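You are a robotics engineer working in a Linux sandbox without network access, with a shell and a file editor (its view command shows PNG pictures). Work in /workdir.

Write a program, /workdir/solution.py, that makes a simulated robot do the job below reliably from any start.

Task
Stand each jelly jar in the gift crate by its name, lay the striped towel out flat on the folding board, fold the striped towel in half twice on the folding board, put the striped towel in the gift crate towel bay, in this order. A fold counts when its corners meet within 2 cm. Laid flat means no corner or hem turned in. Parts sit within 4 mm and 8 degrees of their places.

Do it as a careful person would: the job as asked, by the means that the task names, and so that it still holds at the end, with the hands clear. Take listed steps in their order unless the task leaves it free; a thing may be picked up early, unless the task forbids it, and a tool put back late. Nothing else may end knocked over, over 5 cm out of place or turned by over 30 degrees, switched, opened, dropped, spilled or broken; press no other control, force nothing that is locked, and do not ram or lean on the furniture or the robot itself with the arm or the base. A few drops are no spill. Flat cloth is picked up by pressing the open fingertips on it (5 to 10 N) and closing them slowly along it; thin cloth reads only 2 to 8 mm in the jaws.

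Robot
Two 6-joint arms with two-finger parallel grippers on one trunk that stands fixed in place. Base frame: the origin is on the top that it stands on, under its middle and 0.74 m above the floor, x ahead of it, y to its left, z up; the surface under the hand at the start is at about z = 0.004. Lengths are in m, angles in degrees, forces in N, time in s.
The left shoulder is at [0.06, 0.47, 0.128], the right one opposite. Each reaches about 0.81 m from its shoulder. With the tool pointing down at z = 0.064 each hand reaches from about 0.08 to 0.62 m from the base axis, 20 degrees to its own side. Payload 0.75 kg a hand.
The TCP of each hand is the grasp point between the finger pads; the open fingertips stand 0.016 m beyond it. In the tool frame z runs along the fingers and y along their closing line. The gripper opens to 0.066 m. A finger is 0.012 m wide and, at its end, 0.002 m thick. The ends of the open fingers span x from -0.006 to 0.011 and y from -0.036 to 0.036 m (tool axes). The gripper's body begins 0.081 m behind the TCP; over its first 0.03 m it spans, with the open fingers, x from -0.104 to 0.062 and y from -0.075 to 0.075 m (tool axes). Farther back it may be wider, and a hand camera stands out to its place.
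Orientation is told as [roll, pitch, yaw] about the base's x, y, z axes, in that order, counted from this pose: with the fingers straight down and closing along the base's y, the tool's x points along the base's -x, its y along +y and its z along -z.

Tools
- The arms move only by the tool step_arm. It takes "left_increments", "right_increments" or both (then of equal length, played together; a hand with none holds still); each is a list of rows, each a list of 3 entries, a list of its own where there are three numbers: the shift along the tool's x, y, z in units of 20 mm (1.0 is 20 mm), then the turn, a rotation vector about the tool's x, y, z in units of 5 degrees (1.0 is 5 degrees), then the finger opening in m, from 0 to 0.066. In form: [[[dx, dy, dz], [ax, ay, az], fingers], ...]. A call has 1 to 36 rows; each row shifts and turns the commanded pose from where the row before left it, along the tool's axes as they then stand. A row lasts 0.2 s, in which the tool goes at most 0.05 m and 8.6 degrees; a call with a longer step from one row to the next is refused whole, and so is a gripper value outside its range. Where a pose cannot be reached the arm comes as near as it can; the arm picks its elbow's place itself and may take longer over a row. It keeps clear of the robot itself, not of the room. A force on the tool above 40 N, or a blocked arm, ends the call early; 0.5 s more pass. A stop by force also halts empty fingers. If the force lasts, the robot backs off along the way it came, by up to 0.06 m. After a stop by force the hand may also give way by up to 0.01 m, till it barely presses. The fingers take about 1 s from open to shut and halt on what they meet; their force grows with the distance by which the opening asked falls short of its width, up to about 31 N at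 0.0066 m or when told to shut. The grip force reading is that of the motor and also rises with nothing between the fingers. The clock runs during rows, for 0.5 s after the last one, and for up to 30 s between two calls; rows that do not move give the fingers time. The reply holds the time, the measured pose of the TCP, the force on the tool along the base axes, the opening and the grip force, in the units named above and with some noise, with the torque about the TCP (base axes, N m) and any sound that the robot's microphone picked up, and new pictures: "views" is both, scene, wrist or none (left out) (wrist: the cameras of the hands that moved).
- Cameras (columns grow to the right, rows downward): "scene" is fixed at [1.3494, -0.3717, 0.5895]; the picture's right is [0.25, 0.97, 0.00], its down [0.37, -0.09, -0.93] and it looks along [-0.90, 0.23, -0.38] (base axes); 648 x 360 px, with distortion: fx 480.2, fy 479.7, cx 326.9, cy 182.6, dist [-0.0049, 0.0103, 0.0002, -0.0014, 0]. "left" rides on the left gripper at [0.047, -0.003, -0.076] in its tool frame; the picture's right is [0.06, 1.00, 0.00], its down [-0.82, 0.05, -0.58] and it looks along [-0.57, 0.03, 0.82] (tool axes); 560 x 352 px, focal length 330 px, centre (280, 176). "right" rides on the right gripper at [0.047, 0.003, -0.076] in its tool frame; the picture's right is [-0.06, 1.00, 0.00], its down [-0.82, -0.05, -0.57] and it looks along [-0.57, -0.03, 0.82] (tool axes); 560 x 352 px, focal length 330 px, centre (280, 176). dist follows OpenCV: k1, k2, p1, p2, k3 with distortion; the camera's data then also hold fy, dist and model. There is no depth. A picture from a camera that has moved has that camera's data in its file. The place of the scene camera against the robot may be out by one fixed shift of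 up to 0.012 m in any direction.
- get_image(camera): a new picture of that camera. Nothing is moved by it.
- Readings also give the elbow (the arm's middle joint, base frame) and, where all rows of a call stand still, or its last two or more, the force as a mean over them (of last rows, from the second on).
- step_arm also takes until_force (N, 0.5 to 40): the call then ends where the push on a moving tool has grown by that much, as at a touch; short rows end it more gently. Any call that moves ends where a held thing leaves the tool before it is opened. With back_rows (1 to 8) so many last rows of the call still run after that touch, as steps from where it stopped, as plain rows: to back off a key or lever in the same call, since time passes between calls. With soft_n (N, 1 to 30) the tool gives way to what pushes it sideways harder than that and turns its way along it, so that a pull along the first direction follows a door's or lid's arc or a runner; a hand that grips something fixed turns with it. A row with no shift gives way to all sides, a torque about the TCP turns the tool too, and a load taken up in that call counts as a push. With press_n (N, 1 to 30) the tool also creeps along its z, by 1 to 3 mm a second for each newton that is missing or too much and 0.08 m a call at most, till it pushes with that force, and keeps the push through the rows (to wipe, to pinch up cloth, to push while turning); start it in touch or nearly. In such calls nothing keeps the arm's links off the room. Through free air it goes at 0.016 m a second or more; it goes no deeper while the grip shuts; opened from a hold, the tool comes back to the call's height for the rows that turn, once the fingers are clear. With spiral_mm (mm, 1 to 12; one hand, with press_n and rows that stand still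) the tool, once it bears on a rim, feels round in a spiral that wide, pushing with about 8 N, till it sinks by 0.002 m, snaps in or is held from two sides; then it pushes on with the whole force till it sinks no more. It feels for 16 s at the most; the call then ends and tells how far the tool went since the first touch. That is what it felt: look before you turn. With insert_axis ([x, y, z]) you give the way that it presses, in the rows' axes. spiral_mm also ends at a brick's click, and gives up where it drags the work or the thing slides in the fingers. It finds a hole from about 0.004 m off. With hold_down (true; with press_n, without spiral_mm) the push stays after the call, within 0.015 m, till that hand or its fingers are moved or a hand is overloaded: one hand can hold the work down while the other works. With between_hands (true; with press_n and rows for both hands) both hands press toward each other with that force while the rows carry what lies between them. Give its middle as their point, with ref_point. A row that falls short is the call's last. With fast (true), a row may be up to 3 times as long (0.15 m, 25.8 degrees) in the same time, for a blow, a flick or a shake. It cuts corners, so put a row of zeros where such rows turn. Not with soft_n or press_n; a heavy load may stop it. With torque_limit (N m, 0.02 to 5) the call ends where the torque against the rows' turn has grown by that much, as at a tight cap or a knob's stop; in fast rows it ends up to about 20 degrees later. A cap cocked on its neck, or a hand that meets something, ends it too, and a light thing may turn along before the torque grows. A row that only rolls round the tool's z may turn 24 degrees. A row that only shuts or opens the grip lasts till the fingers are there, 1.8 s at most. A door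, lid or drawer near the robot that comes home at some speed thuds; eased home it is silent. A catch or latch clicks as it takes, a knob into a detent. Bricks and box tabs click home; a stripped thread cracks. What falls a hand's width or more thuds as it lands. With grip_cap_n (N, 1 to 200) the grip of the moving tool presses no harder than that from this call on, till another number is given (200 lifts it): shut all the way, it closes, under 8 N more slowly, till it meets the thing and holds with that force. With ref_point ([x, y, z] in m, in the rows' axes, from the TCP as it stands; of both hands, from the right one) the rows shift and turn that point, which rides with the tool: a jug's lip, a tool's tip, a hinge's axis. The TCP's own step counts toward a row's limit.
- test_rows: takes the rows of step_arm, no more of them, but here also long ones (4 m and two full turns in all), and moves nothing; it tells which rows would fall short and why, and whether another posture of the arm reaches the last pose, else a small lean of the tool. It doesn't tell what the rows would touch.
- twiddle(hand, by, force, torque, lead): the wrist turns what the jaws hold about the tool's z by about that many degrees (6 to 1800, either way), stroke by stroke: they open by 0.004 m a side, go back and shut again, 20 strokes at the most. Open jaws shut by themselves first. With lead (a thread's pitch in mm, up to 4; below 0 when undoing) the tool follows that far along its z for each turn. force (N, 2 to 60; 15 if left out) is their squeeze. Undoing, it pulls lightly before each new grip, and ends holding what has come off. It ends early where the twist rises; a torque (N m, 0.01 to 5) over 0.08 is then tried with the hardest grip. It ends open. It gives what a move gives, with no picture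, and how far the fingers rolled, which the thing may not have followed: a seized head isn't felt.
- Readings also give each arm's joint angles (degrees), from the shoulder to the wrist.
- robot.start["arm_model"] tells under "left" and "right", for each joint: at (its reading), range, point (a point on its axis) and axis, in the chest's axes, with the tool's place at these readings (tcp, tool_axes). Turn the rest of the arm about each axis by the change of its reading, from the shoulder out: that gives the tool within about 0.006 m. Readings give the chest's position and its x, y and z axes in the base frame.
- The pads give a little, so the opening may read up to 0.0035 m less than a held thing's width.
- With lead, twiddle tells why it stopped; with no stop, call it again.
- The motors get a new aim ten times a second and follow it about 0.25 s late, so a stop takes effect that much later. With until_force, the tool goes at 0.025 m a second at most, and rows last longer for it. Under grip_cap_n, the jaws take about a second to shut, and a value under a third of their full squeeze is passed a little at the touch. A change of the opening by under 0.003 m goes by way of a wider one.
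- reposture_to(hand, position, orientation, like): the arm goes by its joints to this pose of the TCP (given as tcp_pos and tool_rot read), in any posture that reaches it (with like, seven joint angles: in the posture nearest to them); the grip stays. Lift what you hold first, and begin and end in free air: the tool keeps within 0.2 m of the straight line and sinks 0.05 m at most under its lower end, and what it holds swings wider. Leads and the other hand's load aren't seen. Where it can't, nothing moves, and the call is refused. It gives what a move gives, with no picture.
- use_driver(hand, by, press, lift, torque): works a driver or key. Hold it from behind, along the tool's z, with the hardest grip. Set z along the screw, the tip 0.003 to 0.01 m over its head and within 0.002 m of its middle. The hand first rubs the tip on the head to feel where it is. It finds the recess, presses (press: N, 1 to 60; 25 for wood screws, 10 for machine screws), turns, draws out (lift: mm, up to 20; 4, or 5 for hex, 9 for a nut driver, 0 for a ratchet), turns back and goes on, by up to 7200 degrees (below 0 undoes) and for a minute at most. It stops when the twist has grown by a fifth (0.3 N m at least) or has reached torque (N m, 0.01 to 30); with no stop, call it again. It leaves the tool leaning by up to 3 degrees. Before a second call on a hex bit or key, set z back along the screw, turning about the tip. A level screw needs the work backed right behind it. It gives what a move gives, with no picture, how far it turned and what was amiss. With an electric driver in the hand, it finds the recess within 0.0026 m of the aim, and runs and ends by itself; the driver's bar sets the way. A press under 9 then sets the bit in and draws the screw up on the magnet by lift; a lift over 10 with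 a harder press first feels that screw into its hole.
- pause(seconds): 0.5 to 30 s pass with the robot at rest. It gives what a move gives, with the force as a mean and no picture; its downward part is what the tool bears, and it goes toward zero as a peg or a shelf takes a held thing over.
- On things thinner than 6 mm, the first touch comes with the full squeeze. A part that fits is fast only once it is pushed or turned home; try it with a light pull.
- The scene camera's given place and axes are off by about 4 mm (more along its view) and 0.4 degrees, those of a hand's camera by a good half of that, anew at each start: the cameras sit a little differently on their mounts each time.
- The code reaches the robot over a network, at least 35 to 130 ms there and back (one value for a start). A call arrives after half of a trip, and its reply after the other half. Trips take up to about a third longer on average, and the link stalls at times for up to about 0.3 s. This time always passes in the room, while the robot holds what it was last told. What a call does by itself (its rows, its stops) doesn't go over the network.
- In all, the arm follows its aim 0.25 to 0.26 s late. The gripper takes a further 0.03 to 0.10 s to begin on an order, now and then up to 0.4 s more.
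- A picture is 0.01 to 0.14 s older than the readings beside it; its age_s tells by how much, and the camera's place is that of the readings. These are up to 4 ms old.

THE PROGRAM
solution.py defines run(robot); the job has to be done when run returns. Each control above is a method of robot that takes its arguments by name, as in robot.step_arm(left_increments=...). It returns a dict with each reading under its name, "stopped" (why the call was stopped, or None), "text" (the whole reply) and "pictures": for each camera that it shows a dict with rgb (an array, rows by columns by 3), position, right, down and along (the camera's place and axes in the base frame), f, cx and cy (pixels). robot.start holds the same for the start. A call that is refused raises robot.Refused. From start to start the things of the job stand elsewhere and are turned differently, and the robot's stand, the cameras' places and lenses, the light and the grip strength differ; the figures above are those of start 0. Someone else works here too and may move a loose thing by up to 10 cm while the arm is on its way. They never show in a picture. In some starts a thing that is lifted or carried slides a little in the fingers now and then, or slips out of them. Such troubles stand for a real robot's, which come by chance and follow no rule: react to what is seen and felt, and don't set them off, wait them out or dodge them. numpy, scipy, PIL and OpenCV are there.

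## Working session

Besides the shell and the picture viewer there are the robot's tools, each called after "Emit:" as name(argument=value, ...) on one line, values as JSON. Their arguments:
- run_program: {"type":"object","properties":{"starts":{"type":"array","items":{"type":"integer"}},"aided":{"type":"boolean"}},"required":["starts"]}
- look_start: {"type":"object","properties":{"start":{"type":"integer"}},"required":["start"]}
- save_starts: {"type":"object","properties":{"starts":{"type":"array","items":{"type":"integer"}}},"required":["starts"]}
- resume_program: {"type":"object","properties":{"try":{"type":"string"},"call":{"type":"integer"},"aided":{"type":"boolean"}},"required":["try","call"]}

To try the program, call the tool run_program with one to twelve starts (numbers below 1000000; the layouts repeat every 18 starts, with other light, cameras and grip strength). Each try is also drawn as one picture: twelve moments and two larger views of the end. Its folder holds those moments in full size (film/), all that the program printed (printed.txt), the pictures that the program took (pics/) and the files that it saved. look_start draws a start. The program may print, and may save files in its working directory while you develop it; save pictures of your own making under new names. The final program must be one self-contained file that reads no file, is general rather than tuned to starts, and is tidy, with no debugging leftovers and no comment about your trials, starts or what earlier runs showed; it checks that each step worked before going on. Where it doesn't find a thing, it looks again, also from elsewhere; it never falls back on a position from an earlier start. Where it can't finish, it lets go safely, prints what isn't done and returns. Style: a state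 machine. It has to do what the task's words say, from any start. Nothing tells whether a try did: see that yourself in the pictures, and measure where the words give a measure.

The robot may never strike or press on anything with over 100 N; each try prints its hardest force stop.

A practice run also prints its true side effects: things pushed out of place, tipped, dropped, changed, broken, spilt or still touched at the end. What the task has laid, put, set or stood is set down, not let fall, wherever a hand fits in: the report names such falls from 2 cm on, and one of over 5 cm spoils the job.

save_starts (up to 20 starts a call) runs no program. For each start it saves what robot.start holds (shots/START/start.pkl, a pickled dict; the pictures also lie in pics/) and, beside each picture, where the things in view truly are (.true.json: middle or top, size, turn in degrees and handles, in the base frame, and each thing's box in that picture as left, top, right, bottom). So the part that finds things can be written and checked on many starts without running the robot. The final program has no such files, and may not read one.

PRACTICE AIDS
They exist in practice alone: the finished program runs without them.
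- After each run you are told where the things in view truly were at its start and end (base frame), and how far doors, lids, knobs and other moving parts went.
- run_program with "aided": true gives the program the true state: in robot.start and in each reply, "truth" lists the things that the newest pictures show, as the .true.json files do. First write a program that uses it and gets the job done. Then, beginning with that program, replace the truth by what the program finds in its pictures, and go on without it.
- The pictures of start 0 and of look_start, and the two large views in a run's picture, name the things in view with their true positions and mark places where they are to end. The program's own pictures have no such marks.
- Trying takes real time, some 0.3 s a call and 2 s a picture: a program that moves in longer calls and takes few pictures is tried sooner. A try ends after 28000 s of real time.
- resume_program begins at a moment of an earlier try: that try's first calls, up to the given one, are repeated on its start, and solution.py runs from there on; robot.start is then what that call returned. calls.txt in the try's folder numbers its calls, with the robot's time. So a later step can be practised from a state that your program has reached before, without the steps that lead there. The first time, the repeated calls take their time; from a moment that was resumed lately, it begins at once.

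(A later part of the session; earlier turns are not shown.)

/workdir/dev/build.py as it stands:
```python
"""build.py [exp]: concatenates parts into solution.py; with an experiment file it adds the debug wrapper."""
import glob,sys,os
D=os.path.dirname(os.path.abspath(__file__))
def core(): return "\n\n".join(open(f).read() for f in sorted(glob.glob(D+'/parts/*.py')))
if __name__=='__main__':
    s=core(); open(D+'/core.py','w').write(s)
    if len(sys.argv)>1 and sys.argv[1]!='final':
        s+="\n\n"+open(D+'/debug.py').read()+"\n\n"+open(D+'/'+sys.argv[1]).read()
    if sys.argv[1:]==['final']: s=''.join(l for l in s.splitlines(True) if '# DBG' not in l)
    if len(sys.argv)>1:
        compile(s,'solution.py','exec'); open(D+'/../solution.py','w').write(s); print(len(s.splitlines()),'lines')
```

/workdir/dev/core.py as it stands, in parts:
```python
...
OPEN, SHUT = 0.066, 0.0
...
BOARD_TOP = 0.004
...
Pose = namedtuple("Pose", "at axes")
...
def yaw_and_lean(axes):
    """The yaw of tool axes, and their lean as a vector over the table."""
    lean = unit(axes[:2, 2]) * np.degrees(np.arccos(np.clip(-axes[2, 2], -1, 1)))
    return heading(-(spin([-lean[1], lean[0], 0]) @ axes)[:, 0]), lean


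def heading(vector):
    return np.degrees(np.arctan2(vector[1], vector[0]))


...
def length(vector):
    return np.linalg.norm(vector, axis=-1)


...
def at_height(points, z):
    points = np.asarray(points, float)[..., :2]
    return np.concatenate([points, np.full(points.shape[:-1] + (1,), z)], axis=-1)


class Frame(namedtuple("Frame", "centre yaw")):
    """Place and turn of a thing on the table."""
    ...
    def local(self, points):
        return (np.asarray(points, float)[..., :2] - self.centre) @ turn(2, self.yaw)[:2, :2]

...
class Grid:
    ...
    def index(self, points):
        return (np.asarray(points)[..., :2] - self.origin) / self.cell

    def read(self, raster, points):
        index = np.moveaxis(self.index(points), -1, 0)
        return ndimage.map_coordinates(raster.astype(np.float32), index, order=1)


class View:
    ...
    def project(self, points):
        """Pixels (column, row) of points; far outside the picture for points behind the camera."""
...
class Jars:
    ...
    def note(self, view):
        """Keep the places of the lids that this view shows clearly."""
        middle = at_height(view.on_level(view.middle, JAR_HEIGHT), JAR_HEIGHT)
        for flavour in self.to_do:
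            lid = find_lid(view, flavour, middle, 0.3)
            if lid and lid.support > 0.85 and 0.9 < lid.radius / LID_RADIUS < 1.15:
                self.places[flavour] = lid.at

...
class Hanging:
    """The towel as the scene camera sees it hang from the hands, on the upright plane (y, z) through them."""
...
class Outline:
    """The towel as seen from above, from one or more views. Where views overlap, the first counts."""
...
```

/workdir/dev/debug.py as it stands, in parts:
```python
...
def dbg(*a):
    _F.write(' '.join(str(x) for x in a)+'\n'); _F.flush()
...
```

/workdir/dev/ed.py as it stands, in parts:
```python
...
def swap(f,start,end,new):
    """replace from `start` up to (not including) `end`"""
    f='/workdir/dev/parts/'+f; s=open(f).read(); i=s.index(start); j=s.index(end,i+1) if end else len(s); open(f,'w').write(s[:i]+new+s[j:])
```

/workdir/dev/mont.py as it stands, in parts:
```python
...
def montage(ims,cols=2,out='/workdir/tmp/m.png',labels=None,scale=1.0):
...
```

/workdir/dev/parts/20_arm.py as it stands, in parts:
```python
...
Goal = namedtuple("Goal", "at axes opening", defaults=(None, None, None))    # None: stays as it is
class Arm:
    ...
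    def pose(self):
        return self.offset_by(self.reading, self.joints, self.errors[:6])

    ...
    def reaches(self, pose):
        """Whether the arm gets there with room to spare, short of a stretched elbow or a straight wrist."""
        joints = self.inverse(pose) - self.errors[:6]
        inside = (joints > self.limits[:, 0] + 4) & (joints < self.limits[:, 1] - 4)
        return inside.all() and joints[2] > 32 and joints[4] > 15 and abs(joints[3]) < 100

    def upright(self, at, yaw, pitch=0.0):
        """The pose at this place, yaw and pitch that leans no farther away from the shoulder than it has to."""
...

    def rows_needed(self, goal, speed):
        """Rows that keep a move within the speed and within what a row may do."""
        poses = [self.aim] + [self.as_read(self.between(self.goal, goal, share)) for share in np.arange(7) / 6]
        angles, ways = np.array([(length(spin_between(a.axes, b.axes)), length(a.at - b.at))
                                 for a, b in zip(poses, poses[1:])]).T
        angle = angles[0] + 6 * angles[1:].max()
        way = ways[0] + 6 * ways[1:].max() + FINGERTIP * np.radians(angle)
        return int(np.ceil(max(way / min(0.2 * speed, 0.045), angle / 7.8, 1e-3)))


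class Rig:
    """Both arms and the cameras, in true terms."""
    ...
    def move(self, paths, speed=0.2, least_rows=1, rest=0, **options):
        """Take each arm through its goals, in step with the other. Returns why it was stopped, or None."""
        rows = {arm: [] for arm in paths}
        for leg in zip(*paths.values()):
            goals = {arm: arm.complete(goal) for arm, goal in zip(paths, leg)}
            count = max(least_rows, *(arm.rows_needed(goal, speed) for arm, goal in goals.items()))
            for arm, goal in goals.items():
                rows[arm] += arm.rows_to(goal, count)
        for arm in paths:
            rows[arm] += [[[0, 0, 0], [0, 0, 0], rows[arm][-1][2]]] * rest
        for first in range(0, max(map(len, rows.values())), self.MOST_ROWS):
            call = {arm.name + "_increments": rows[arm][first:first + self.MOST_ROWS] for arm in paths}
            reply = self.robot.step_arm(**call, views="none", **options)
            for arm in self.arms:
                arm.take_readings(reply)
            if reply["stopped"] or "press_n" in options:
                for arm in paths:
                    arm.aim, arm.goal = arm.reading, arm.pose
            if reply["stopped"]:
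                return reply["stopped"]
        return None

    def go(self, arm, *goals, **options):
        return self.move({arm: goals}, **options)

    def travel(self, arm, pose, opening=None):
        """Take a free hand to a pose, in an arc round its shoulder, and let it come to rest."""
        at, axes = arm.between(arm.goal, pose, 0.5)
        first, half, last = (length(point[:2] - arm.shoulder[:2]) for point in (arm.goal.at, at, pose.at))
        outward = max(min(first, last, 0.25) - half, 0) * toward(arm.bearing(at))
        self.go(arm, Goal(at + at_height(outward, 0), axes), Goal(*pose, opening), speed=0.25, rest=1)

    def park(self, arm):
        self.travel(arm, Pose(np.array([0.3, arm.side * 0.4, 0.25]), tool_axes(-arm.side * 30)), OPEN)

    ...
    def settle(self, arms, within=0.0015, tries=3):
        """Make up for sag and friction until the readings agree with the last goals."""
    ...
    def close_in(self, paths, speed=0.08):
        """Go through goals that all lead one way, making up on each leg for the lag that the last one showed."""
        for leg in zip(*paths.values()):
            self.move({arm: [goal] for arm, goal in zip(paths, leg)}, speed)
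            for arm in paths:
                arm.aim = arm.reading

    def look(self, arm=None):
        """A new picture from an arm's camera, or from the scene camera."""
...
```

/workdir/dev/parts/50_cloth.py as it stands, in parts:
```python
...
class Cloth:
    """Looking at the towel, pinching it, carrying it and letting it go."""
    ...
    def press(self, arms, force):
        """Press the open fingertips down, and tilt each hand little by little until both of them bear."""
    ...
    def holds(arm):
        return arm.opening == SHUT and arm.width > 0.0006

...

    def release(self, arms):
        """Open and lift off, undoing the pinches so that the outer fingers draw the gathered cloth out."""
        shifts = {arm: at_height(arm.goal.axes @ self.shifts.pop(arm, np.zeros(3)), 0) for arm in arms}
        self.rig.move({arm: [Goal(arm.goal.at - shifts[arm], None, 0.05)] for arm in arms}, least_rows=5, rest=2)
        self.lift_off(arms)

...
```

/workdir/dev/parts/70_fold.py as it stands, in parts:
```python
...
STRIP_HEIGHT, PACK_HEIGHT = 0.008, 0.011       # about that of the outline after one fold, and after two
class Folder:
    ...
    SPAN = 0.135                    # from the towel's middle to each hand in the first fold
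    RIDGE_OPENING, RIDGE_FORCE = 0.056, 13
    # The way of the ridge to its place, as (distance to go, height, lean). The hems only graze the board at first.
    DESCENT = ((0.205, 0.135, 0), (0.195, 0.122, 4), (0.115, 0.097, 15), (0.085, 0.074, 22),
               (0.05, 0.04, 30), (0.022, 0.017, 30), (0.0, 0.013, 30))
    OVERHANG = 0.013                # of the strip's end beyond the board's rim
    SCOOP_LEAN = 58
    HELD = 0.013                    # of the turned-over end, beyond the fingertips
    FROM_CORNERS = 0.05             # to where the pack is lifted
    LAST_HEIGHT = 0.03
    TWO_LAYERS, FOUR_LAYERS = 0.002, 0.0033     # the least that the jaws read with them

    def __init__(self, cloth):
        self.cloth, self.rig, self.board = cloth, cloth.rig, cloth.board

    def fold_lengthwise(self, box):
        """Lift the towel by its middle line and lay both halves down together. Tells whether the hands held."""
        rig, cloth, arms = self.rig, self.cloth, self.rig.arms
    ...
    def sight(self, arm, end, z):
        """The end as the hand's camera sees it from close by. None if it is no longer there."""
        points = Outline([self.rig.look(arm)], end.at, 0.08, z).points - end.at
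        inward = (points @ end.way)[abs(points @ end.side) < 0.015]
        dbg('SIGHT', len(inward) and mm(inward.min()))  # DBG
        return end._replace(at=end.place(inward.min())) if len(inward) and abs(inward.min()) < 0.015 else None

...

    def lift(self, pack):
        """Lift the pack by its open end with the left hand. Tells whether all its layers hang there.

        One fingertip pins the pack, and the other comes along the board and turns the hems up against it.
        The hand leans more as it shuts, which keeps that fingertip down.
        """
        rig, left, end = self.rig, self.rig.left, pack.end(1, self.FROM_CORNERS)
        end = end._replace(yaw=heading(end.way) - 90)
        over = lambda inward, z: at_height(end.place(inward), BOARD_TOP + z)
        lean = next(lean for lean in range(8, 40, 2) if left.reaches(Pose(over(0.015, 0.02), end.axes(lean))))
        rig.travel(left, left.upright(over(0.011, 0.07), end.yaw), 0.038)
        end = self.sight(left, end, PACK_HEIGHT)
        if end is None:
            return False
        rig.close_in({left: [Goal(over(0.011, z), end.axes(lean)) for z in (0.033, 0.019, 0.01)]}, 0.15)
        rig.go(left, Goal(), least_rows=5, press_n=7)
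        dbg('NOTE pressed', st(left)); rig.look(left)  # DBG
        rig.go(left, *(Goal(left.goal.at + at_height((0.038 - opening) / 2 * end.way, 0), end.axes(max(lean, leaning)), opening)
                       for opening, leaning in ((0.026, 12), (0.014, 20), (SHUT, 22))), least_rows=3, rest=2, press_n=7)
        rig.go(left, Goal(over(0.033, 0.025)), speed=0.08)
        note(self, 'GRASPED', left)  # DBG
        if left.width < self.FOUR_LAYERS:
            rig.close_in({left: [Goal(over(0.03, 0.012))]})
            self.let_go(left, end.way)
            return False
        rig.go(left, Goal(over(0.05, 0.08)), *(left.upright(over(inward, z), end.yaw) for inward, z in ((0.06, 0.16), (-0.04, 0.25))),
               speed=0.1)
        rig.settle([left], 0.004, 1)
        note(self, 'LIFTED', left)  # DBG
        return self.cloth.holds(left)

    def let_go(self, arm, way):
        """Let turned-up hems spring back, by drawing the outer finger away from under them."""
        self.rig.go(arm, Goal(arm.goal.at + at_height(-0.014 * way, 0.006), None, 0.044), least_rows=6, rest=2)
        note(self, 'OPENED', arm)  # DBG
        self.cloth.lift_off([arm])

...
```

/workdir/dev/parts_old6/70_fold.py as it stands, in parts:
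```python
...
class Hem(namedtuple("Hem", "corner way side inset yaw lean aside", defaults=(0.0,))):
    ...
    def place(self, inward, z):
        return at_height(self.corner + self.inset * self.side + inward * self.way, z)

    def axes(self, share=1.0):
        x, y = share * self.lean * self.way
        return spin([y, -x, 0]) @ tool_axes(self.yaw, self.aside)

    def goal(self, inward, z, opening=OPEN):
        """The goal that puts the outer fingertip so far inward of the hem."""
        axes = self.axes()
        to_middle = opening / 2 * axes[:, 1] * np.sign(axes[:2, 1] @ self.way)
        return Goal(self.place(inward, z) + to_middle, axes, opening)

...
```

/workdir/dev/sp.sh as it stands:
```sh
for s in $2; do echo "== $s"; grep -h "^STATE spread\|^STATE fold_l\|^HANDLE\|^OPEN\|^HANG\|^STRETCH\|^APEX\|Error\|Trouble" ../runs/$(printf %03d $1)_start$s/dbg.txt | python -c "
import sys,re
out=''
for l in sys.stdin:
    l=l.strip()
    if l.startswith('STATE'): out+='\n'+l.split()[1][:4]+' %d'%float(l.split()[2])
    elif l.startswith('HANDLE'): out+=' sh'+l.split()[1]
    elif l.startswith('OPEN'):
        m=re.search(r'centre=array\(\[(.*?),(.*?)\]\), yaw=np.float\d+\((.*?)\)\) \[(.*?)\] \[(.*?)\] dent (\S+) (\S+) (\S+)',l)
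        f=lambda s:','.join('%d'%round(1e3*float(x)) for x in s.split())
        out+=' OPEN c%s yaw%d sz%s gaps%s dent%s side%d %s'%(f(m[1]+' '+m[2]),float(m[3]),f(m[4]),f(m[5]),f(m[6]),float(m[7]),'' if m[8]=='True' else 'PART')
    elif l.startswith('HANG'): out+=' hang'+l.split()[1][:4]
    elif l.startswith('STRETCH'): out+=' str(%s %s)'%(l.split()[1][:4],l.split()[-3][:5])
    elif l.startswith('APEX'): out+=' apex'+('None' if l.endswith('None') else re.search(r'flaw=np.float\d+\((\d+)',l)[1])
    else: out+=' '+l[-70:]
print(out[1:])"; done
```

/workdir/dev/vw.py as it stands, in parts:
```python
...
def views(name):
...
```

```bash
cd /workdir/dev; cat e10.py | head -30; cat vw.py | head -30; sed -n 1,110p parts/10_geometry.py; cat sa.py
```

```text
exec(open('/workdir/dev/common.py').read())
LIMIT=640
def stop(job,state):
    t=job.rig.robot.t
    if state=='jars' and not hasattr(job,'k'):
        k=job.k=START//18+START%18; F=job.folder
        F.SENSE,F.LEAN=((1,0),(-1,30))[k%2]; F.INSET=(0.028,0.052)[k//2%2]; F.PRESS=(None,4)[k%3==0]
        dbg('VARIANT',F.SENSE,F.INSET,F.PRESS)
    if state!=getattr(job,'last',None): print('%s@%d'%(state,t),end=' '); job.last=state
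    return state in('spread','take_out') and t>LIMIT
Job.stop=stop
run=harness(run)
import sys,pickle,glob
exec(open('/workdir/dev/core.py').read())
def dbg(*a): pass
def mm(a): return (np.asarray(a)*1e3).round().astype(int).tolist()
class A: pass
def folder(name):
    r,s=name.split('_'); return glob.glob('/workdir/runs/%03d_*start%s'%(int(r),s))[0]
def views(name):
    D=pickle.load(open(folder(name)+'/dump.pkl','rb')); out=[]
    import os
    if os.path.exists(folder(name)+'/state.pkl'): F=pickle.load(open(folder(name)+'/state.pkl','rb'))['fingers']
    else:
        def w(v): x=A(); x.rgb=cv2.imdecode(v['png'],1); return x
        F={n:finger_mask([w(v) for v in D['views'] if v['cam']==n][:3]) for n in('left','right')}
    for d in D['views']:
        v=View.__new__(View); v.opening=0.066; v.__dict__.update(d['view']); v.rgb=cv2.imdecode(d['png'],1); v.d=d; v.where=d['where']; v.arm=None
        if d['cam']!='scene': v.arm=A(); v.arm.name=d['cam']; v.arm.side=1 if d['cam']=='left' else -1; v.arm.fingers=F[d['cam']]
        t=d['truth'].get('striped towel'); v.C=np.array(t['own_corners']) if t else None
        out.append(v)
    return out
# ---------------------------------------------------------------- geometry

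FINGERS_DOWN = np.diag([-1.0, 1.0, -1.0])
Pose = namedtuple("Pose", "at axes")


def turn(axis, degrees):
    """Rotation matrix about base axis 0, 1 or 2."""
    c, s = np.cos(np.radians(degrees)), np.sin(np.radians(degrees))
    i, j = (axis + 1) % 3, (axis + 2) % 3
    matrix = np.eye(3)
    matrix[i, i], matrix[i, j], matrix[j, i], matrix[j, j] = c, -s, s, c
    return matrix


def spin(degrees):
    """Rotation matrix of a rotation vector."""
    return Rotation.from_rotvec(degrees, degrees=True).as_matrix()


def spin_between(first, second):
    """Rotation vector that takes the first axes to the second, told in the first."""
    return Rotation.from_matrix(first.T @ second).as_rotvec(degrees=True)


def tool_axes(yaw, lean=0.0, way=None):
    """Fingers down with the camera looking toward `yaw`, then leaned to point toward `way` (or `yaw`)."""
    x, y = lean * toward(yaw if way is None else way)
    return spin([y, -x, 0]) @ turn(2, yaw) @ FINGERS_DOWN


def yaw_and_lean(axes):
    """The yaw of tool axes, and their lean as a vector over the table."""
    lean = unit(axes[:2, 2]) * np.degrees(np.arccos(np.clip(-axes[2, 2], -1, 1)))
    return heading(-(spin([-lean[1], lean[0], 0]) @ axes)[:, 0]), lean


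def heading(vector):
    return np.degrees(np.arctan2(vector[1], vector[0]))


def toward(degrees):
    return np.array([np.cos(np.radians(degrees)), np.sin(np.radians(degrees))])


def wrap(degrees, period=360.0):
    return (degrees + period / 2) % period - period / 2


def length(vector):
    return np.linalg.norm(vector, axis=-1)


def unit(vector):
    return vector / np.maximum(length(vector), 1e-12)[..., None]


def at_height(points, z):
    points = np.asarray(points, float)[..., :2]
    return np.concatenate([points, np.full(points.shape[:-1] + (1,), z)], axis=-1)


class Frame(namedtuple("Frame", "centre yaw")):
    """Place and turn of a thing on the table."""

    def place(self, local):
        return self.centre + np.asarray(local, float) @ turn(2, self.yaw)[:2, :2].T

    def local(self, points):
        return (np.asarray(points, float)[..., :2] - self.centre) @ turn(2, self.yaw)[:2, :2]

    def corners(self, half):
        return self.place(np.array([[-1, -1], [1, -1], [1, 1], [-1, 1]]) * half)


class Grid:
    """A raster over the table: rows run along x, columns along y."""

    def __init__(self, centre, half, cell):
        count = np.round(np.broadcast_to(half, 2) / cell).astype(int)
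        self.origin, self.cell, self.shape = np.asarray(centre[:2]) - count * cell, cell, tuple(2 * count + 1)

    def points(self):
        return self.place(np.moveaxis(np.indices(self.shape), 0, -1))

    def place(self, index):
        return self.origin + np.asarray(index) * self.cell

    def index(self, points):
        return (np.asarray(points)[..., :2] - self.origin) / self.cell

    def read(self, raster, points):
        index = np.moveaxis(self.index(points), -1, 0)
        return ndimage.map_coordinates(raster.astype(np.float32), index, order=1)


class View:
    """A picture with the camera that took it. `axes` holds right, down and along as columns."""

    def __init__(self, picture):
        self.rgb = np.asarray(picture["rgb"], np.uint8)
        self.at = np.array(picture["position"], float)
        axes = np.array([picture["right"], picture["down"], picture["along"]], float).T
        self.axes = Rotation.from_matrix(axes).as_matrix()
        self.focal = np.array([picture["f"], picture.get("fy", picture["f"])], float)
        self.middle = np.array([picture["cx"], picture["cy"]], float) - 0.5
        self.distortion = np.array(picture.get("dist", np.zeros(5)), float)

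    def project(self, points):
        """Pixels (column, row) of points; far outside the picture for points behind the camera."""
"""per spreading attempt: which true corners the hands hold"""
import sys,glob,numpy as np
from show import load
for name in sys.argv[1:]:
    V=load(name)['views']; print('==',name); line=''
    for i,v in enumerate(V):
        w=v['where']; t=v['truth'].get('striped towel')
        if not t or 'spread' not in w and 'handle' not in w and 'lay' not in w and 'take' not in w and 'hand_over' not in w and 'find' not in w: continue
        C=np.array(t['own_corners']); 
        def near(h):
            at,_,wd=v['poses'][h]; d=np.linalg.norm(C-at,axis=1)
            return '%s%d:%d(w%.1f)'%(h[0].upper(),d.argmin(),1e3*d.min(),1e3*wd) if wd<0.02 else ''
        k=w.split('<')
        if k[0]=='hang': line+='\n p%d t%d HANG %s drop%s'%(i,v['t'],near('right'),(1e3*(v['poses']['right'][0][2]-C[:,2])).round().astype(int).tolist())
        elif k[0]=='open_diagonal': line+=' | p%d DIAG %s %s z%s'%(i,near('left'),near('right'),(1e3*C[:,2]).round().astype(int).tolist())
        elif k[0]=='lay' and k[1]=='lay_flat' and v['poses']['left'][0][2]>0.1: line+=' | p%d EDGE %s %s'%(i,near('left'),near('right'))
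        elif k[:2]==['view','find'] and not line.endswith(')'+' ') : line+=' =%.2f '%t['lies_open']
    print(line[:3000])
```

```bash
cd /workdir/dev; ./sp.sh 69 "$(ls ../runs | grep ^069 | sed 's/.*start//' | tr '\n' ' ')" | cut -c1-150
```

```text
== 0
spre 196 sh0.2 hang0.26 str(None 0.355) apex93
spre 307 sh0.61 hang0.36 str(None 0.355) apexNone
spre 402 sh0.28 hang0.34 str(None 0.355) apex76
spre 507 sh0.57 hang0.33
spre 555 sh0.42 hang0.32 str(None 0.355) apex59
spre 679
== 10
spre 135 sh0.24 hang0.26 str(None 0.355) apex24
spre 244 sh0.42 hang0.39 str(None 0.355) apex12
spre 358 sh0.36 hang0.39 str(None 0.355) apex9
spre 472 sh0.68
spre 512 sh0.88 OPEN c223,-137 yaw-3 sz234,353 gaps15,4,4,13 dent23 side-1 
spre 535 sh0.99 OPEN c282,-142 yaw1 sz250,355 gaps3,2,4,6 dent5 side-1 
fold 543
spre 717
== 12
spre 152 sh0.23 hang0.26
spre 200 sh0.31 hang0.28 str(None 0.355) apex9
spre 312 sh0.78 OPEN c397,-51 yaw2 sz266,315 gaps5,47,21,22 dent47 side1 
spre 349 sh0.59 hang0.33 str(None 0.355) apexNone
spre 437 sh0.46 hang0.31 str(stop 0.276)
spre 511 sh0.26 hang0.35 str(None 0.355) apex39
spre 618 sh0.49 hang0.33 str(None 0.355) apex5
spre 731
== 13
spre 331 sh0.25 hang0.27 str(None 0.355) apexNone
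spre 444 sh0.53 hang0.39
spre 496 sh0.34 hang0.39
spre 554 sh0.41 hang0.35 str(None 0.355) apex44
spre 677
== 14
spre 142 sh0.24 hang0.39 str(None 0.355) apex9
spre 242 sh0.92 OPEN c221,-152 yaw-4 sz250,348 gaps36,6,6,12 dent31 side-1 
spre 267 sh1.0 OPEN c294,-141 yaw0 sz252,354 gaps2,3,1,2 dent2 side-1 
fold 273
spre 469 sh0.24 hang0.30
spre 520 sh0.39 hang0.38
spre 567 sh0.2 hang0.26
spre 615 sh0.22 hang0.34 str(None 0.355) apexNone
spre 701
== 2
spre 153 sh0.29 hang0.38 str(None 0.355) apex15
spre 265 sh0.89 OPEN c230,-207 yaw-3 sz243,349 gaps18,6,12,12 dent25 side-1 
spre 288 sh1.0 OPEN c286,-188 yaw1 sz252,356 gaps6,4,3,7 dent4 side-1 
fold 295
spre 472 sh0.26 hang0.36 str(None 0.355)
spre 587 sh0.33 hang0.29 str(None 0.355) apex11
spre 701
== 3
spre 143 sh0.25 hangNone
spre 170 sh0.24 hangNone
spre 198 sh0.23 hang0.30 str(None 0.355) apex21
spre 305 sh0.58 hang0.37 str(None 0.355) apex10
spre 406 sh0.88 OPEN c225,-164 yaw-4 sz240,349 gaps19,8,8,11 dent25 side-1 
spre 429 sh0.98 OPEN c294,-138 yaw1 sz250,353 gaps7,3,3,7 dent7 side-1 
fold 436
spre 599 sh0.18 hang0.26
spre 654
== 4
spre 199 sh0.23 hang0.33 str(stop 0.297)
spre 271 sh0.2 hang0.26 str(stop 0.259)
spre 367 sh0.3 hang0.36 str(None 0.355) apex43
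spre 480 sh0.86 OPEN c210,-160 yaw-6 sz244,350 gaps49,8,6,7 dent48 side-1 
spre 520 sh0.85 OPEN c370,-140 yaw2 sz227,352 gaps6,14,6,2 dent19 side1 
spre 544 sh0.99 OPEN c306,-124 yaw-1 sz250,355 gaps2,4,3,4 dent4 side1 
spre 565 sh0.99 OPEN c367,-129 yaw0 sz250,353 gaps2,1,1,7 dent7 side-1 
spre 587 sh1.0 OPEN c295,-129 yaw-1 sz251,355 gaps3,1,1,3 dent2 side1 
fold 596
spre 643
== 6
spre 181 sh0.19 hang0.31 str(None 0.355) apex16
spre 280 sh0.91 OPEN c219,-211 yaw-5 sz249,350 gaps36,5,8,5 dent29 side-1 
spre 302 sh0.98 OPEN c259,-189 yaw1 sz249,355 gaps14,4,7,3 dent9 side-1 
spre 323 sh0.98 OPEN c232,-177 yaw-1 sz250,354 gaps3,3,10,5 dent9 side1 
spre 343 sh0.98 OPEN c254,-183 yaw1 sz250,355 gaps6,4,4,5 dent7 side-1 
fold 351
== 7
spre 143 sh0.21 hang0.26 str(None 0.355) apexNone
spre 223 sh0.53 hang0.31 str(None 0.355) apex6
spre 331 sh0.84 OPEN c379,-134 yaw9 sz262,337 gaps11,15,18,69 dent58 side-1 
spre 379 sh0.92 OPEN c369,-138 yaw0 sz241,350 gaps6,14,2,3 dent11 side1 
spre 403 sh0.99 OPEN c292,-129 yaw-1 sz252,353 gaps2,4,11,2 dent6 side1 
fold 412
spre 606 sh0.24 hang0.26
spre 658
== 8
spre 143 sh0.21 hang0.26 str(None 0.355) apex47 apexNone
spre 253 sh0.39 hang0.27
spre 304 sh0.41 hang0.35 str(None 0.355) apex9
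spre 427 sh0.84 OPEN c357,-145 yaw2 sz222,345 gaps11,4,4,5 dent11 side-1 
spre 455 sh0.96 OPEN c230,-133 yaw-1 sz247,350 gaps5,2,8,1 dent6 side1 
spre 478 sh0.99 OPEN c289,-134 yaw0 sz250,352 gaps3,1,4,2 dent4 side1 
fold 485
== 9
spre 149 sh0.22 hang0.37 str(stop 0.333)
spre 227 sh0.21 hang0.31 str(stop 0.345)
spre 331 sh0.23 hang0.34 str(None 0.355) apex15
spre 442 sh0.31 hang0.39 str(None 0.355) apex44
spre 568 sh0.81 OPEN c211,-154 yaw7 sz222,352 gaps8,10,25,19 dent22 side-1 
spre 615 sh0.7
spre 656
```

```bash
cd /workdir/dev; python build.py; cat > s1.py <<'E'
from vw import *
from mont import montage
ims=[];lab=[]
for s in (0,2,3,4,6,7,8,9,10,12,13,14):
    V=views('69_%d'%s)
    for i,v in enumerate(V):
        if not v.where.startswith('open_diagonal'): continue
        L,R=(v.d['poses'][h][0] for h in('left','right')); C=v.C
        l,r=(length(C-p).argmin() for p in(L,R)); dl,dr=length(C[l]-L),length(C[r]-R)
        a=3-l; b=l^1      # long-edge neighbour of the left corner, short-edge neighbour
        h=Hanging(v,[L,R])
        w=V[i+2] if i+2<len(V) and V[i+2].where.startswith('lay') else None
        txt='%d p%d az%d L%d:%d R%d:%d dx%d za%d zb%d st%d sag%d len%d'%(s,i,heading(v.at[:2]-[0.28,-0.15]),l,dl*1e3,r,dr*1e3,1e3*(C[a,0]-C[b,0]),1e3*C[a,2],1e3*C[b,2],h.stripes,h.sag*1e3,h.length*1e3)
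        print(txt)
        px=v.project(np.array([(L+R)/2-[0,0,0.09]]))[0].astype(int)
        im=np.pad(v.rgb,((100,100),(100,100),(0,0)))[px[1]+100-70:px[1]+100+70,px[0]+100-95:px[0]+100+95]
        ims.append(cv2.resize(im[...,::-1],None,fx=1.5,fy=1.5)); lab.append('%d p%d L%d:%d R%d:%d'%(s,i,l,dl*1e3,r,dr*1e3))
montage(ims,7,labels=lab,scale=1)
E
python s1.py
```

```text
0 p54 az-11 L1:29 R3:28 dx123 za174 zb192 st19 sag-19 len132
0 p67 az-11 L2:33 R0:20 dx-32 za226 zb162 st84 sag13 len115
0 p76 az-11 L2:33 R0:27 dx0 za174 zb190 st-31 sag-19 len98
0 p95 az-11 L2:21 R0:22 dx-3 za149 zb131 st-28 sag-20 len157
2 p42 az-44 L0:23 R2:35 dx-33 za92 zb107 st-18 sag-7 len178
2 p79 az-44 L1:56 R2:18 dx-10 za268 zb161 st1 sag-20 len105
2 p86 az-44 L3:24 R0:32 dx-20 za254 zb271 st-9 sag-19 len74
3 p49 az1 L3:37 R0:44 dx7 za313 zb268 st0 sag-20 len59
3 p62 az1 L2:40 R0:41 dx18 za92 zb91 st-31 sag0 len175
4 p58 az-45 L3:308 R3:22 dx-25 za59 zb93 st59 sag267 len259
4 p65 az-45 L0:207 R0:103 dx-104 za76 zb111 st-49 sag85 len171
4 p74 az-45 L1:37 R3:34 dx-6 za84 zb87 st-32 sag2 len198
6 p43 az-24 L0:42 R2:49 dx-1 za120 zb98 st-34 sag-20 len169
7 p41 az-41 L1:39 R3:50 dx42 za191 zb148 st-10 sag-20 len139
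7 p51 az-41 L3:14 R1:26 dx102 za106 zb118 st34 sag-19 len174
8 p40 az-24 L1:38 R3:43 dx36 za140 zb142 st36 sag-20 len153
8 p57 az-24 L3:35 R1:21 dx27 za96 zb95 st27 sag-9 len168
9 p41 az-75 L1:17 R1:359 dx31 za69 zb86 st3 sag20 len260
9 p48 az-75 L2:41 R0:366 dx-25 za5 zb116 st-13 sag121 len239
9 p55 az-75 L2:31 R0:57 dx-39 za110 zb137 st4 sag1 len131
9 p69 az-75 L0:27 R2:38 dx-11 za118 zb132 st-7 sag-20 len135
10 p40 az-75 L2:33 R0:8 dx-21 za83 zb261 st-9 sag-2 len191
10 p53 az-75 L0:45 R2:20 dx6 za95 zb102 st-1 sag-20 len171
10 p66 az-75 L0:38 R2:39 dx10 za118 zb173 st1 sag-19 len146
12 p49 az-40 L3:19 R1:34 dx45 za146 zb121 st15 sag-19 len138
12 p66 az-40 L2:29 R0:39 dx-27 za153 zb110 st-25 sag1 len183
12 p75 az-40 L0:19 R3:22 dx20 za257 zb215 st32 sag-20 len125
12 p83 az-40 L1:80 R2:44 dx-20 za290 zb166 st4 sag-20 len175
12 p96 az-40 L1:25 R3:36 dx-77 za139 zb102 st-24 sag-19 len186
13 p91 az-40 L3:33 R1:37 dx-10 za168 zb91 st-4 sag-19 len174
13 p114 az-40 L1:35 R3:34 dx-10 za85 zb87 st24 sag5 len191
14 p41 az-18 L1:32 R3:36 dx-43 za78 zb87 st-35 sag1 len193
14 p93 az-18 L3:34 R1:61 dx-5 za179 zb100 st-17 sag-20 len177
```

View /workdir/tmp/m.png

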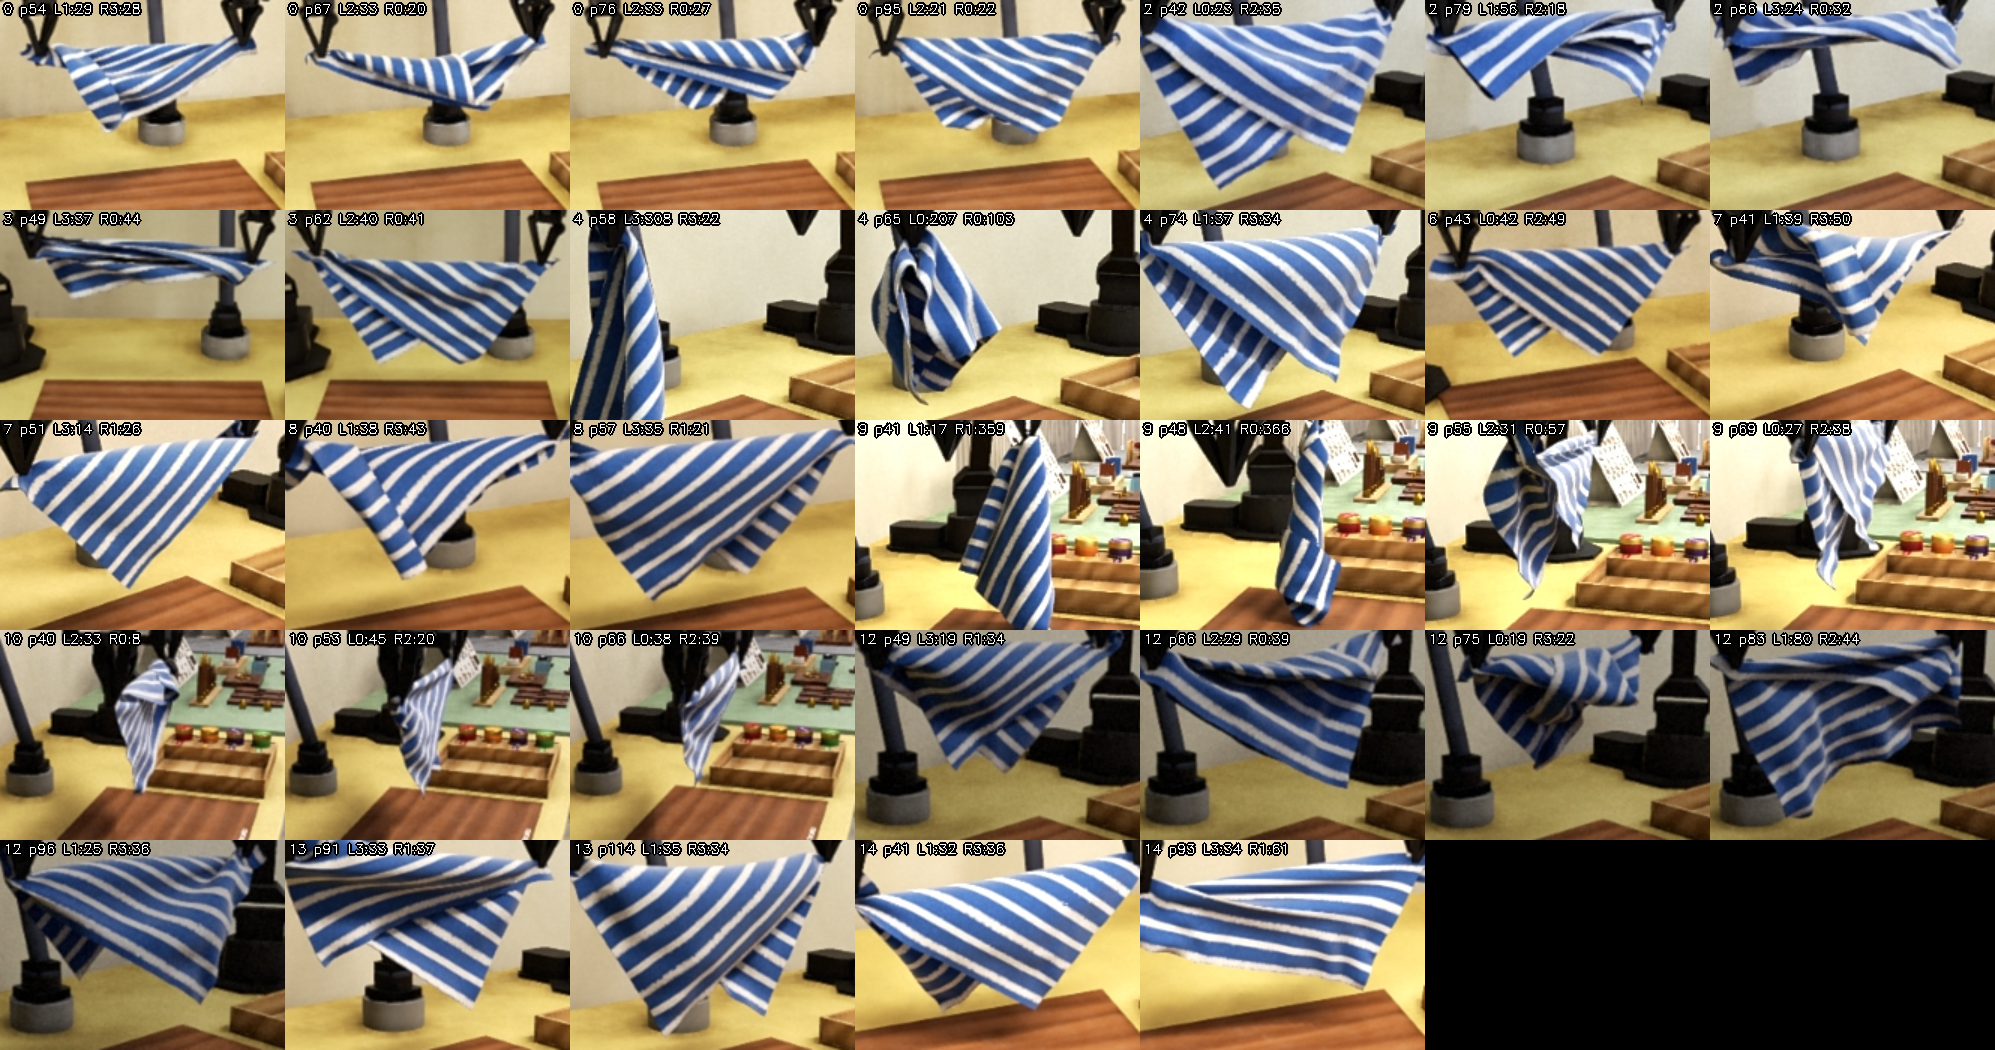

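```bash
cd /workdir/dev; cp -r parts parts_old8; cat ed.py; python - <<'E'
import re
def sub(f,a,b):
    s=open('parts/'+f).read(); assert s.count(a)==1,(f,a,s.count(a)); open('parts/'+f,'w').write(s.replace(a,b))
sub('20_arm.py','''    def rows_needed(self, goal, speed):
        """Rows that keep a move within the speed and within what a row may do."""''','''    def rows_needed(self, goal, stride):
        """Rows that keep a move within the stride and within the turn that a row may make."""''')
sub('20_arm.py','way / min(0.2 * speed, 0.045)','way / stride')
sub('20_arm.py','''        rows = {arm: [] for arm in paths}
''','''        rows, stride = {arm: [] for arm in paths}, min(0.2 * speed, 0.14 if options.get("fast") else 0.045)
''')
sub('20_arm.py','arm.rows_needed(goal, speed)','arm.rows_needed(goal, stride)')
sub('50_cloth.py','''    def release(self, arms):''','''    def shake(self, arms, stroke, times=3, pause=0):
        """Shake what the hands hold to and fro. Tells whether they still hold."""
        shares = [0.5, *np.repeat([-0.5, 0.5] * times, 1 + pause), 0]
        self.rig.move({arm: [Goal(arm.goal.at + share * np.array(stroke)) for share in shares] for arm in arms},
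                      speed=0.7, rest=2, fast=True)
        return all(map(self.holds, arms))

    def release(self, arms):''')
s=open('parts/70_fold.py').read()
a=s.index('    def lift(self, pack):'); b=s.index('    def let_go(')
s=s[:a]+'''    def lift(self, pack):
        """Lift the pack by its open end with the left hand. Tells whether all its layers hang there.

        One fingertip pins the pack, and the other comes along the board and turns the hems up against it.
        """
        rig, left, end = self.rig, self.rig.left, pack.end(1, self.FROM_CORNERS)
        end = end._replace(yaw=heading(end.way) - 90)
        over = lambda inward, z: at_height(end.place(inward), BOARD_TOP + z)
        lean = next(lean for lean in range(8, 40, 2) if left.reaches(Pose(over(0.015, 0.02), end.axes(lean))))
        rig.travel(left, left.upright(over(0.012, 0.07), end.yaw), 0.04)
        end = self.sight(left, end, PACK_HEIGHT)
        if end is None:
            return False
        rig.close_in({left: [Goal(over(0.012, z), end.axes(lean)) for z in (0.033, 0.019, 0.01)]}, 0.15)
        self.cloth.press([left], 7)
        dbg('NOTE pressed', st(left)); rig.look(left)  # DBG
        rig.go(left, Goal(left.goal.at + at_height(0.02 * end.way, 0), None, SHUT), least_rows=8, rest=2, press_n=7)
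        rig.go(left, Goal(over(0.033, 0.025), end.axes(lean)), speed=0.08)
        note(self, 'GRASPED', left)  # DBG
        caught = left.width > self.FOUR_LAYERS
        if caught:
            rig.go(left, Goal(over(0.05, 0.06)), Goal(over(0.08, 0.08)), speed=0.1)
            inward, aside = Frame(end.at, heading(end.way)).local(Outline([rig.look(left)], end.at, 0.1).points).T
            dbg('NOTE LEFT BEHIND', [np.sum((inward < d) & (abs(aside) < 0.09)) for d in (0.01, 0.02, 0.03)]); note(self, 'PEEK')  # DBG
            caught = np.sum((inward < 0.015) & (abs(aside) < 0.09)) < 250
        if not caught:
            rig.close_in({left: [Goal(over(0.035, 0.035)), Goal(over(0.03, 0.012))]})
            self.let_go(left, end.way)
            return False
        rig.go(left, *(left.upright(over(inward, z), end.yaw) for inward, z in ((0.07, 0.16), (-0.04, 0.25))), speed=0.1)
        rig.settle([left], 0.004, 1)
        note(self, 'LIFTED', left)  # DBG
        return self.cloth.holds(left)

'''+s[b:]
s=s.replace('FROM_CORNERS = 0.05 ','FROM_CORNERS = 0.046').replace('LAST_HEIGHT = 0.03','LAST_HEIGHT = 0.02')
open('parts/70_fold.py','w').write(s)
E
cat > x14.py <<'E'
@harness
def run(robot):
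    rig=Rig(robot); L,R=rig.arms; cloth=Cloth(rig,None)
    rig.park(L); rig.park(R)
    rig.go(R,R.upright(np.array([0.29,-0.42,0.44]),90))
    for stroke,pause in (((0,0,0.08),0),((0,0,0.13),0),((0,0,0.13),1),((0,0.13,0),0),((0.13,0,0),0)):
        cloth.shake([R],stroke,3,pause); print(stroke,pause,robot.t,robot.last['stopped'],mm(R.pose.at-R.goal.at))
    rig.move({L:[L.upright(np.array([0.28,0.02,0.28]),-90)],R:[R.upright(np.array([0.28,-0.32,0.28]),90)]})
    for stroke,pause in (((0,0,0.13),0),((0.13,0,0),0),((0.13,0,0),1)):
        cloth.shake([L,R],stroke,3,pause); print(stroke,pause,robot.t,robot.last['stopped'],mm(R.pose.at-R.goal.at),mm(L.pose.at-L.goal.at))
E
python build.py x14.py
```

```text
def sub(f,a,b,n=1):
    f='/workdir/dev/parts/'+f; s=open(f).read(); assert s.count(a)>=1,(f,a); open(f,'w').write(s.replace(a,b) if n==0 else s.replace(a,b,n))
def swap(f,start,end,new):
    """replace from `start` up to (not including) `end`"""
    f='/workdir/dev/parts/'+f; s=open(f).read(); i=s.index(start); j=s.index(end,i+1) if end else len(s); open(f,'w').write(s[:i]+new+s[j:])
1922 lines
```

Emit:
run_program(starts=[8], aided=true)

```text
start 8: the program ran to its end; ended at 7 s after 4 calls; force stops 0; side effects: none; picture: runs/072_start8/film.png
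truly, at the start (base frame, m): cherry jelly jar middle [0.014, 0.234, 0.032], turned -66.0 degrees; peach jelly jar middle [0.077, 0.089, 0.032], turned -103.0 degrees; grape jelly jar middle [0.157, 0.259, 0.032], turned 92.0 degrees; mint jelly jar middle [-0.001, 0.126, 0.032], turned -129.0 degrees; striped towel middle [0.361, -0.423, 0.02], its own corners [[0.265, -0.479, 0.013], [0.282, -0.412, 0.006], [0.388, -0.308, 0.005], [0.32, -0.461, 0.047]], 22% lying open; folding board top [0.31, -0.145, 0.004], turned 90.0 degrees; gift crate towel bay top [0.345, 0.192, 0.006], turned 90.0 degrees; gift crate middle [0.345, 0.24, 0.021], turned 90.0 degrees
truly, at the end (base frame, m): cherry jelly jar middle [0.014, 0.234, 0.032], turned -66.0 degrees; peach jelly jar middle [0.077, 0.089, 0.032], turned -103.0 degrees; grape jelly jar middle [0.157, 0.259, 0.032], turned 92.0 degrees; mint jelly jar middle [-0.001, 0.126, 0.032], turned -129.0 degrees; striped towel middle [0.361, -0.423, 0.02], its own corners [[0.265, -0.479, 0.013], [0.282, -0.412, 0.006], [0.388, -0.308, 0.005], [0.32, -0.461, 0.047]], 22% lying open; folding board top [0.31, -0.145, 0.004], turned 90.0 degrees; gift crate towel bay top [0.345, 0.192, 0.006], turned 90.0 degrees; gift crate middle [0.345, 0.24, 0.021], turned 90.0 degrees
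EXC NameError("name 'mm' is not defined")
```

```bash
cd /workdir/dev; sed -i "1i exec(open('/workdir/dev/common.py').read())" x14.py; python build.py x14.py
```

```text
1923 lines
```

Emit:
run_program(starts=[8], aided=true)

```text
start 8: the program ran to its end; ended at 18 s after 12 calls; force stops 0; side effects: none; picture: runs/073_start8/film.png
truly, at the start (base frame, m): cherry jelly jar middle [0.014, 0.234, 0.032], turned -66.0 degrees; peach jelly jar middle [0.077, 0.089, 0.032], turned -103.0 degrees; grape jelly jar middle [0.157, 0.259, 0.032], turned 92.0 degrees; mint jelly jar middle [-0.001, 0.126, 0.032], turned -129.0 degrees; striped towel middle [0.361, -0.423, 0.02], its own corners [[0.265, -0.479, 0.013], [0.282, -0.412, 0.006], [0.388, -0.308, 0.005], [0.32, -0.461, 0.047]], 22% lying open; folding board top [0.31, -0.145, 0.004], turned 90.0 degrees; gift crate towel bay top [0.345, 0.192, 0.006], turned 90.0 degrees; gift crate middle [0.345, 0.24, 0.021], turned 90.0 degrees
truly, at the end (base frame, m): cherry jelly jar middle [0.014, 0.234, 0.032], turned -66.0 degrees; peach jelly jar middle [0.077, 0.089, 0.032], turned -103.0 degrees; grape jelly jar middle [0.157, 0.259, 0.032], turned 92.0 degrees; mint jelly jar middle [-0.001, 0.126, 0.032], turned -129.0 degrees; striped towel middle [0.361, -0.423, 0.02], its own corners [[0.265, -0.479, 0.013], [0.282, -0.412, 0.006], [0.388, -0.308, 0.005], [0.32, -0.461, 0.047]], 22% lying open; folding board top [0.31, -0.145, 0.004], turned 90.0 degrees; gift crate towel bay top [0.345, 0.192, 0.006], turned 90.0 degrees; gift crate middle [0.345, 0.24, 0.021], turned 90.0 degrees
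(0, 0, 0.08) 0 7.5 None [0, -3, 22]
(0, 0, 0.13) 0 8.4 None [0, -3, 23]
(0, 0, 0.13) 1 9.2 None [0, -3, 23]
(0, 0.13, 0) 0 11.0 None [1, -46, 24]
(0.13, 0, 0) 0 12.1 None [-40, -48, 22]
(0, 0, 0.13) 0 15.9 None [-44, -46, 80] [-1, 0, 16]
(0.13, 0, 0) 0 16.7 None [20, -45, 83] [0, -1, 15]
(0.13, 0, 0) 1 17.6 None [86, -44, 83] [5, -1, 12]
```

```bash
cd /workdir/dev; cut -c1-420 ../runs/073_start8/dbg.txt | tail -12
```

```text
#2 t4 travel<park<run  R7 [0.3011, -0.3972, 0.2633] [0.4, -0.1, 29.9] F[6.9, 3.1, 4.8] w0.066 
#3 t7 run<run<<module>  R8 [0.2835, -0.424, 0.4541] [-15.5, -3.9, 90.3] F[-5.6, 1.5, -12.5] w0.066 
#4 t8 shake<run<run {'fast': True} R10 [0.2854, -0.4243, 0.4777] [-16.1, -3.9, 90.6] F[-4.3, 0.7, -15.7] w0.066  right hand out of reach, approached as far as the arm can: row 1 (row 1: joint 5 at its end (1 is at the shoulder); short by 0.017 m and 0.0 degrees)
#5 t8 shake<run<run {'fast': True} R10 [0.2859, -0.424, 0.4782] [-16.2, -4.0, 90.7] F[-1.7, 0.7, -8.3] w0.066  right hand out of reach, approached as far as the arm can: row 1 (row 1: joint 5 at its end (1 is at the shoulder); short by 0.067 m and 0.0 degrees)
#6 t9 shake<run<run {'fast': True} R16 [0.2857, -0.4242, 0.4784] [-16.2, -4.0, 90.7] F[-1.6, 1.4, -7.7] w0.066  right hand out of reach, approached as far as the arm can: row 1 (row 1: joint 5 at its end (1 is at the shoulder); short by 0.064 m and 0.0 degrees)
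#7 t11 shake<run<run {'fast': True} R10 [0.286, -0.4668, 0.4795] [-16.9, -4.4, 90.1] F[6.0, 0.0, 10.7] w0.066  right hand out of reach, approached as far as the arm can: row 4 (row 4: joint 5 at its end (1 is at the shoulder); short by 0.024 m and 0.0 degrees)
#8 t12 shake<run<run {'fast': True} R10 [0.2448, -0.4689, 0.4775] [-17.5, -4.4, 90.4] F[2.4, 2.2, 6.5] w0.066  right hand out of reach, approached as far as the arm can: row 2 (row 2: joint 5 at its end (1 is at the shoulder); short by 0.024 m and 0.0 degrees)
#9 t15 run<run<<module>  L10 [0.277, 0.022, 0.2984] [3.5, -6.9, -89.8] F[-7.7, 14.8, -9.1] w0.066 R10 [0.2409, -0.368, 0.3153] [-1.6, -0.8, 89.9] F[0.3, -0.9, 2.7] w0.066 
#10 t16 shake<run<run {'fast': True} L10 [0.2777, 0.0215, 0.3116] [3.8, -7.1, -89.8] F[-0.6, -0.3, -0.4] w0.066 R10 [0.2361, -0.366, 0.3759] [-0.8, -0.4, 90.0] F[-3.5, -4.0, -8.0] w0.066  left hand out of reach, approached as far as the arm can: row 1 (row 1: the arm is stretched; short by 0.051 m and 0.0 degrees)
#11 t17 shake<run<run {'fast': True} L10 [0.2788, 0.0206, 0.3105] [3.9, -7.2, -90.1] F[-0.5, -0.5, 0.3] w0.066 R10 [0.2996, -0.365, 0.3789] [-0.4, -0.3, 89.9] F[-6.2, -2.2, -9.5] w0.066  left hand out of reach, approached as far as the arm can: row 1 (row 1: the arm is stretched; short by 0.063 m and 0.0 degrees)
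#12 t18 shake<run<run {'fast': True} L16 [0.2835, 0.0214, 0.3077] [3.8, -6.9, -90.0] F[0.6, -2.5, -0.2] w0.066 R16 [0.3655, -0.3639, 0.3789] [-0.6, -0.4, 89.8] F[-8.5, -2.2, -11.2] w0.066  left hand out of reach, approached as far as the arm can: row 1 (row 1: the arm is stretched; short by 0.062 m and 0.0 degrees)
real time 20
```

```bash
cd /workdir/dev; python - <<'E'
from ed import *
swap('50_cloth.py','    def shake(','    def release(','''    def shake(self, arms, stroke, times=3, pause=0):
        """Shake what the hands hold to and fro. Tells whether they still hold."""
        paths = {}
        for arm in arms:
            at, yaw = arm.goal.at, yaw_and_lean(arm.goal.axes)[0]
            ends = [at + share * np.array(stroke) for share in (0.5, -0.5)]
            axes = max((arm.upright(end, yaw).axes for end in ends), key=lambda axes: axes[2, 2])
            paths[arm] = [Goal(place, axes) for place in (at, *np.repeat(ends * times, 1 + pause, axis=0), at)]
        self.rig.move(paths, speed=0.7, rest=2, fast=True)
        return all(map(self.holds, arms))

''')
sub('20_arm.py','''or "press_n" in options:''','''or "press_n" in options or "out of reach" in reply["text"]:''')
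E
python build.py x14.py
```

```text
1927 lines
```

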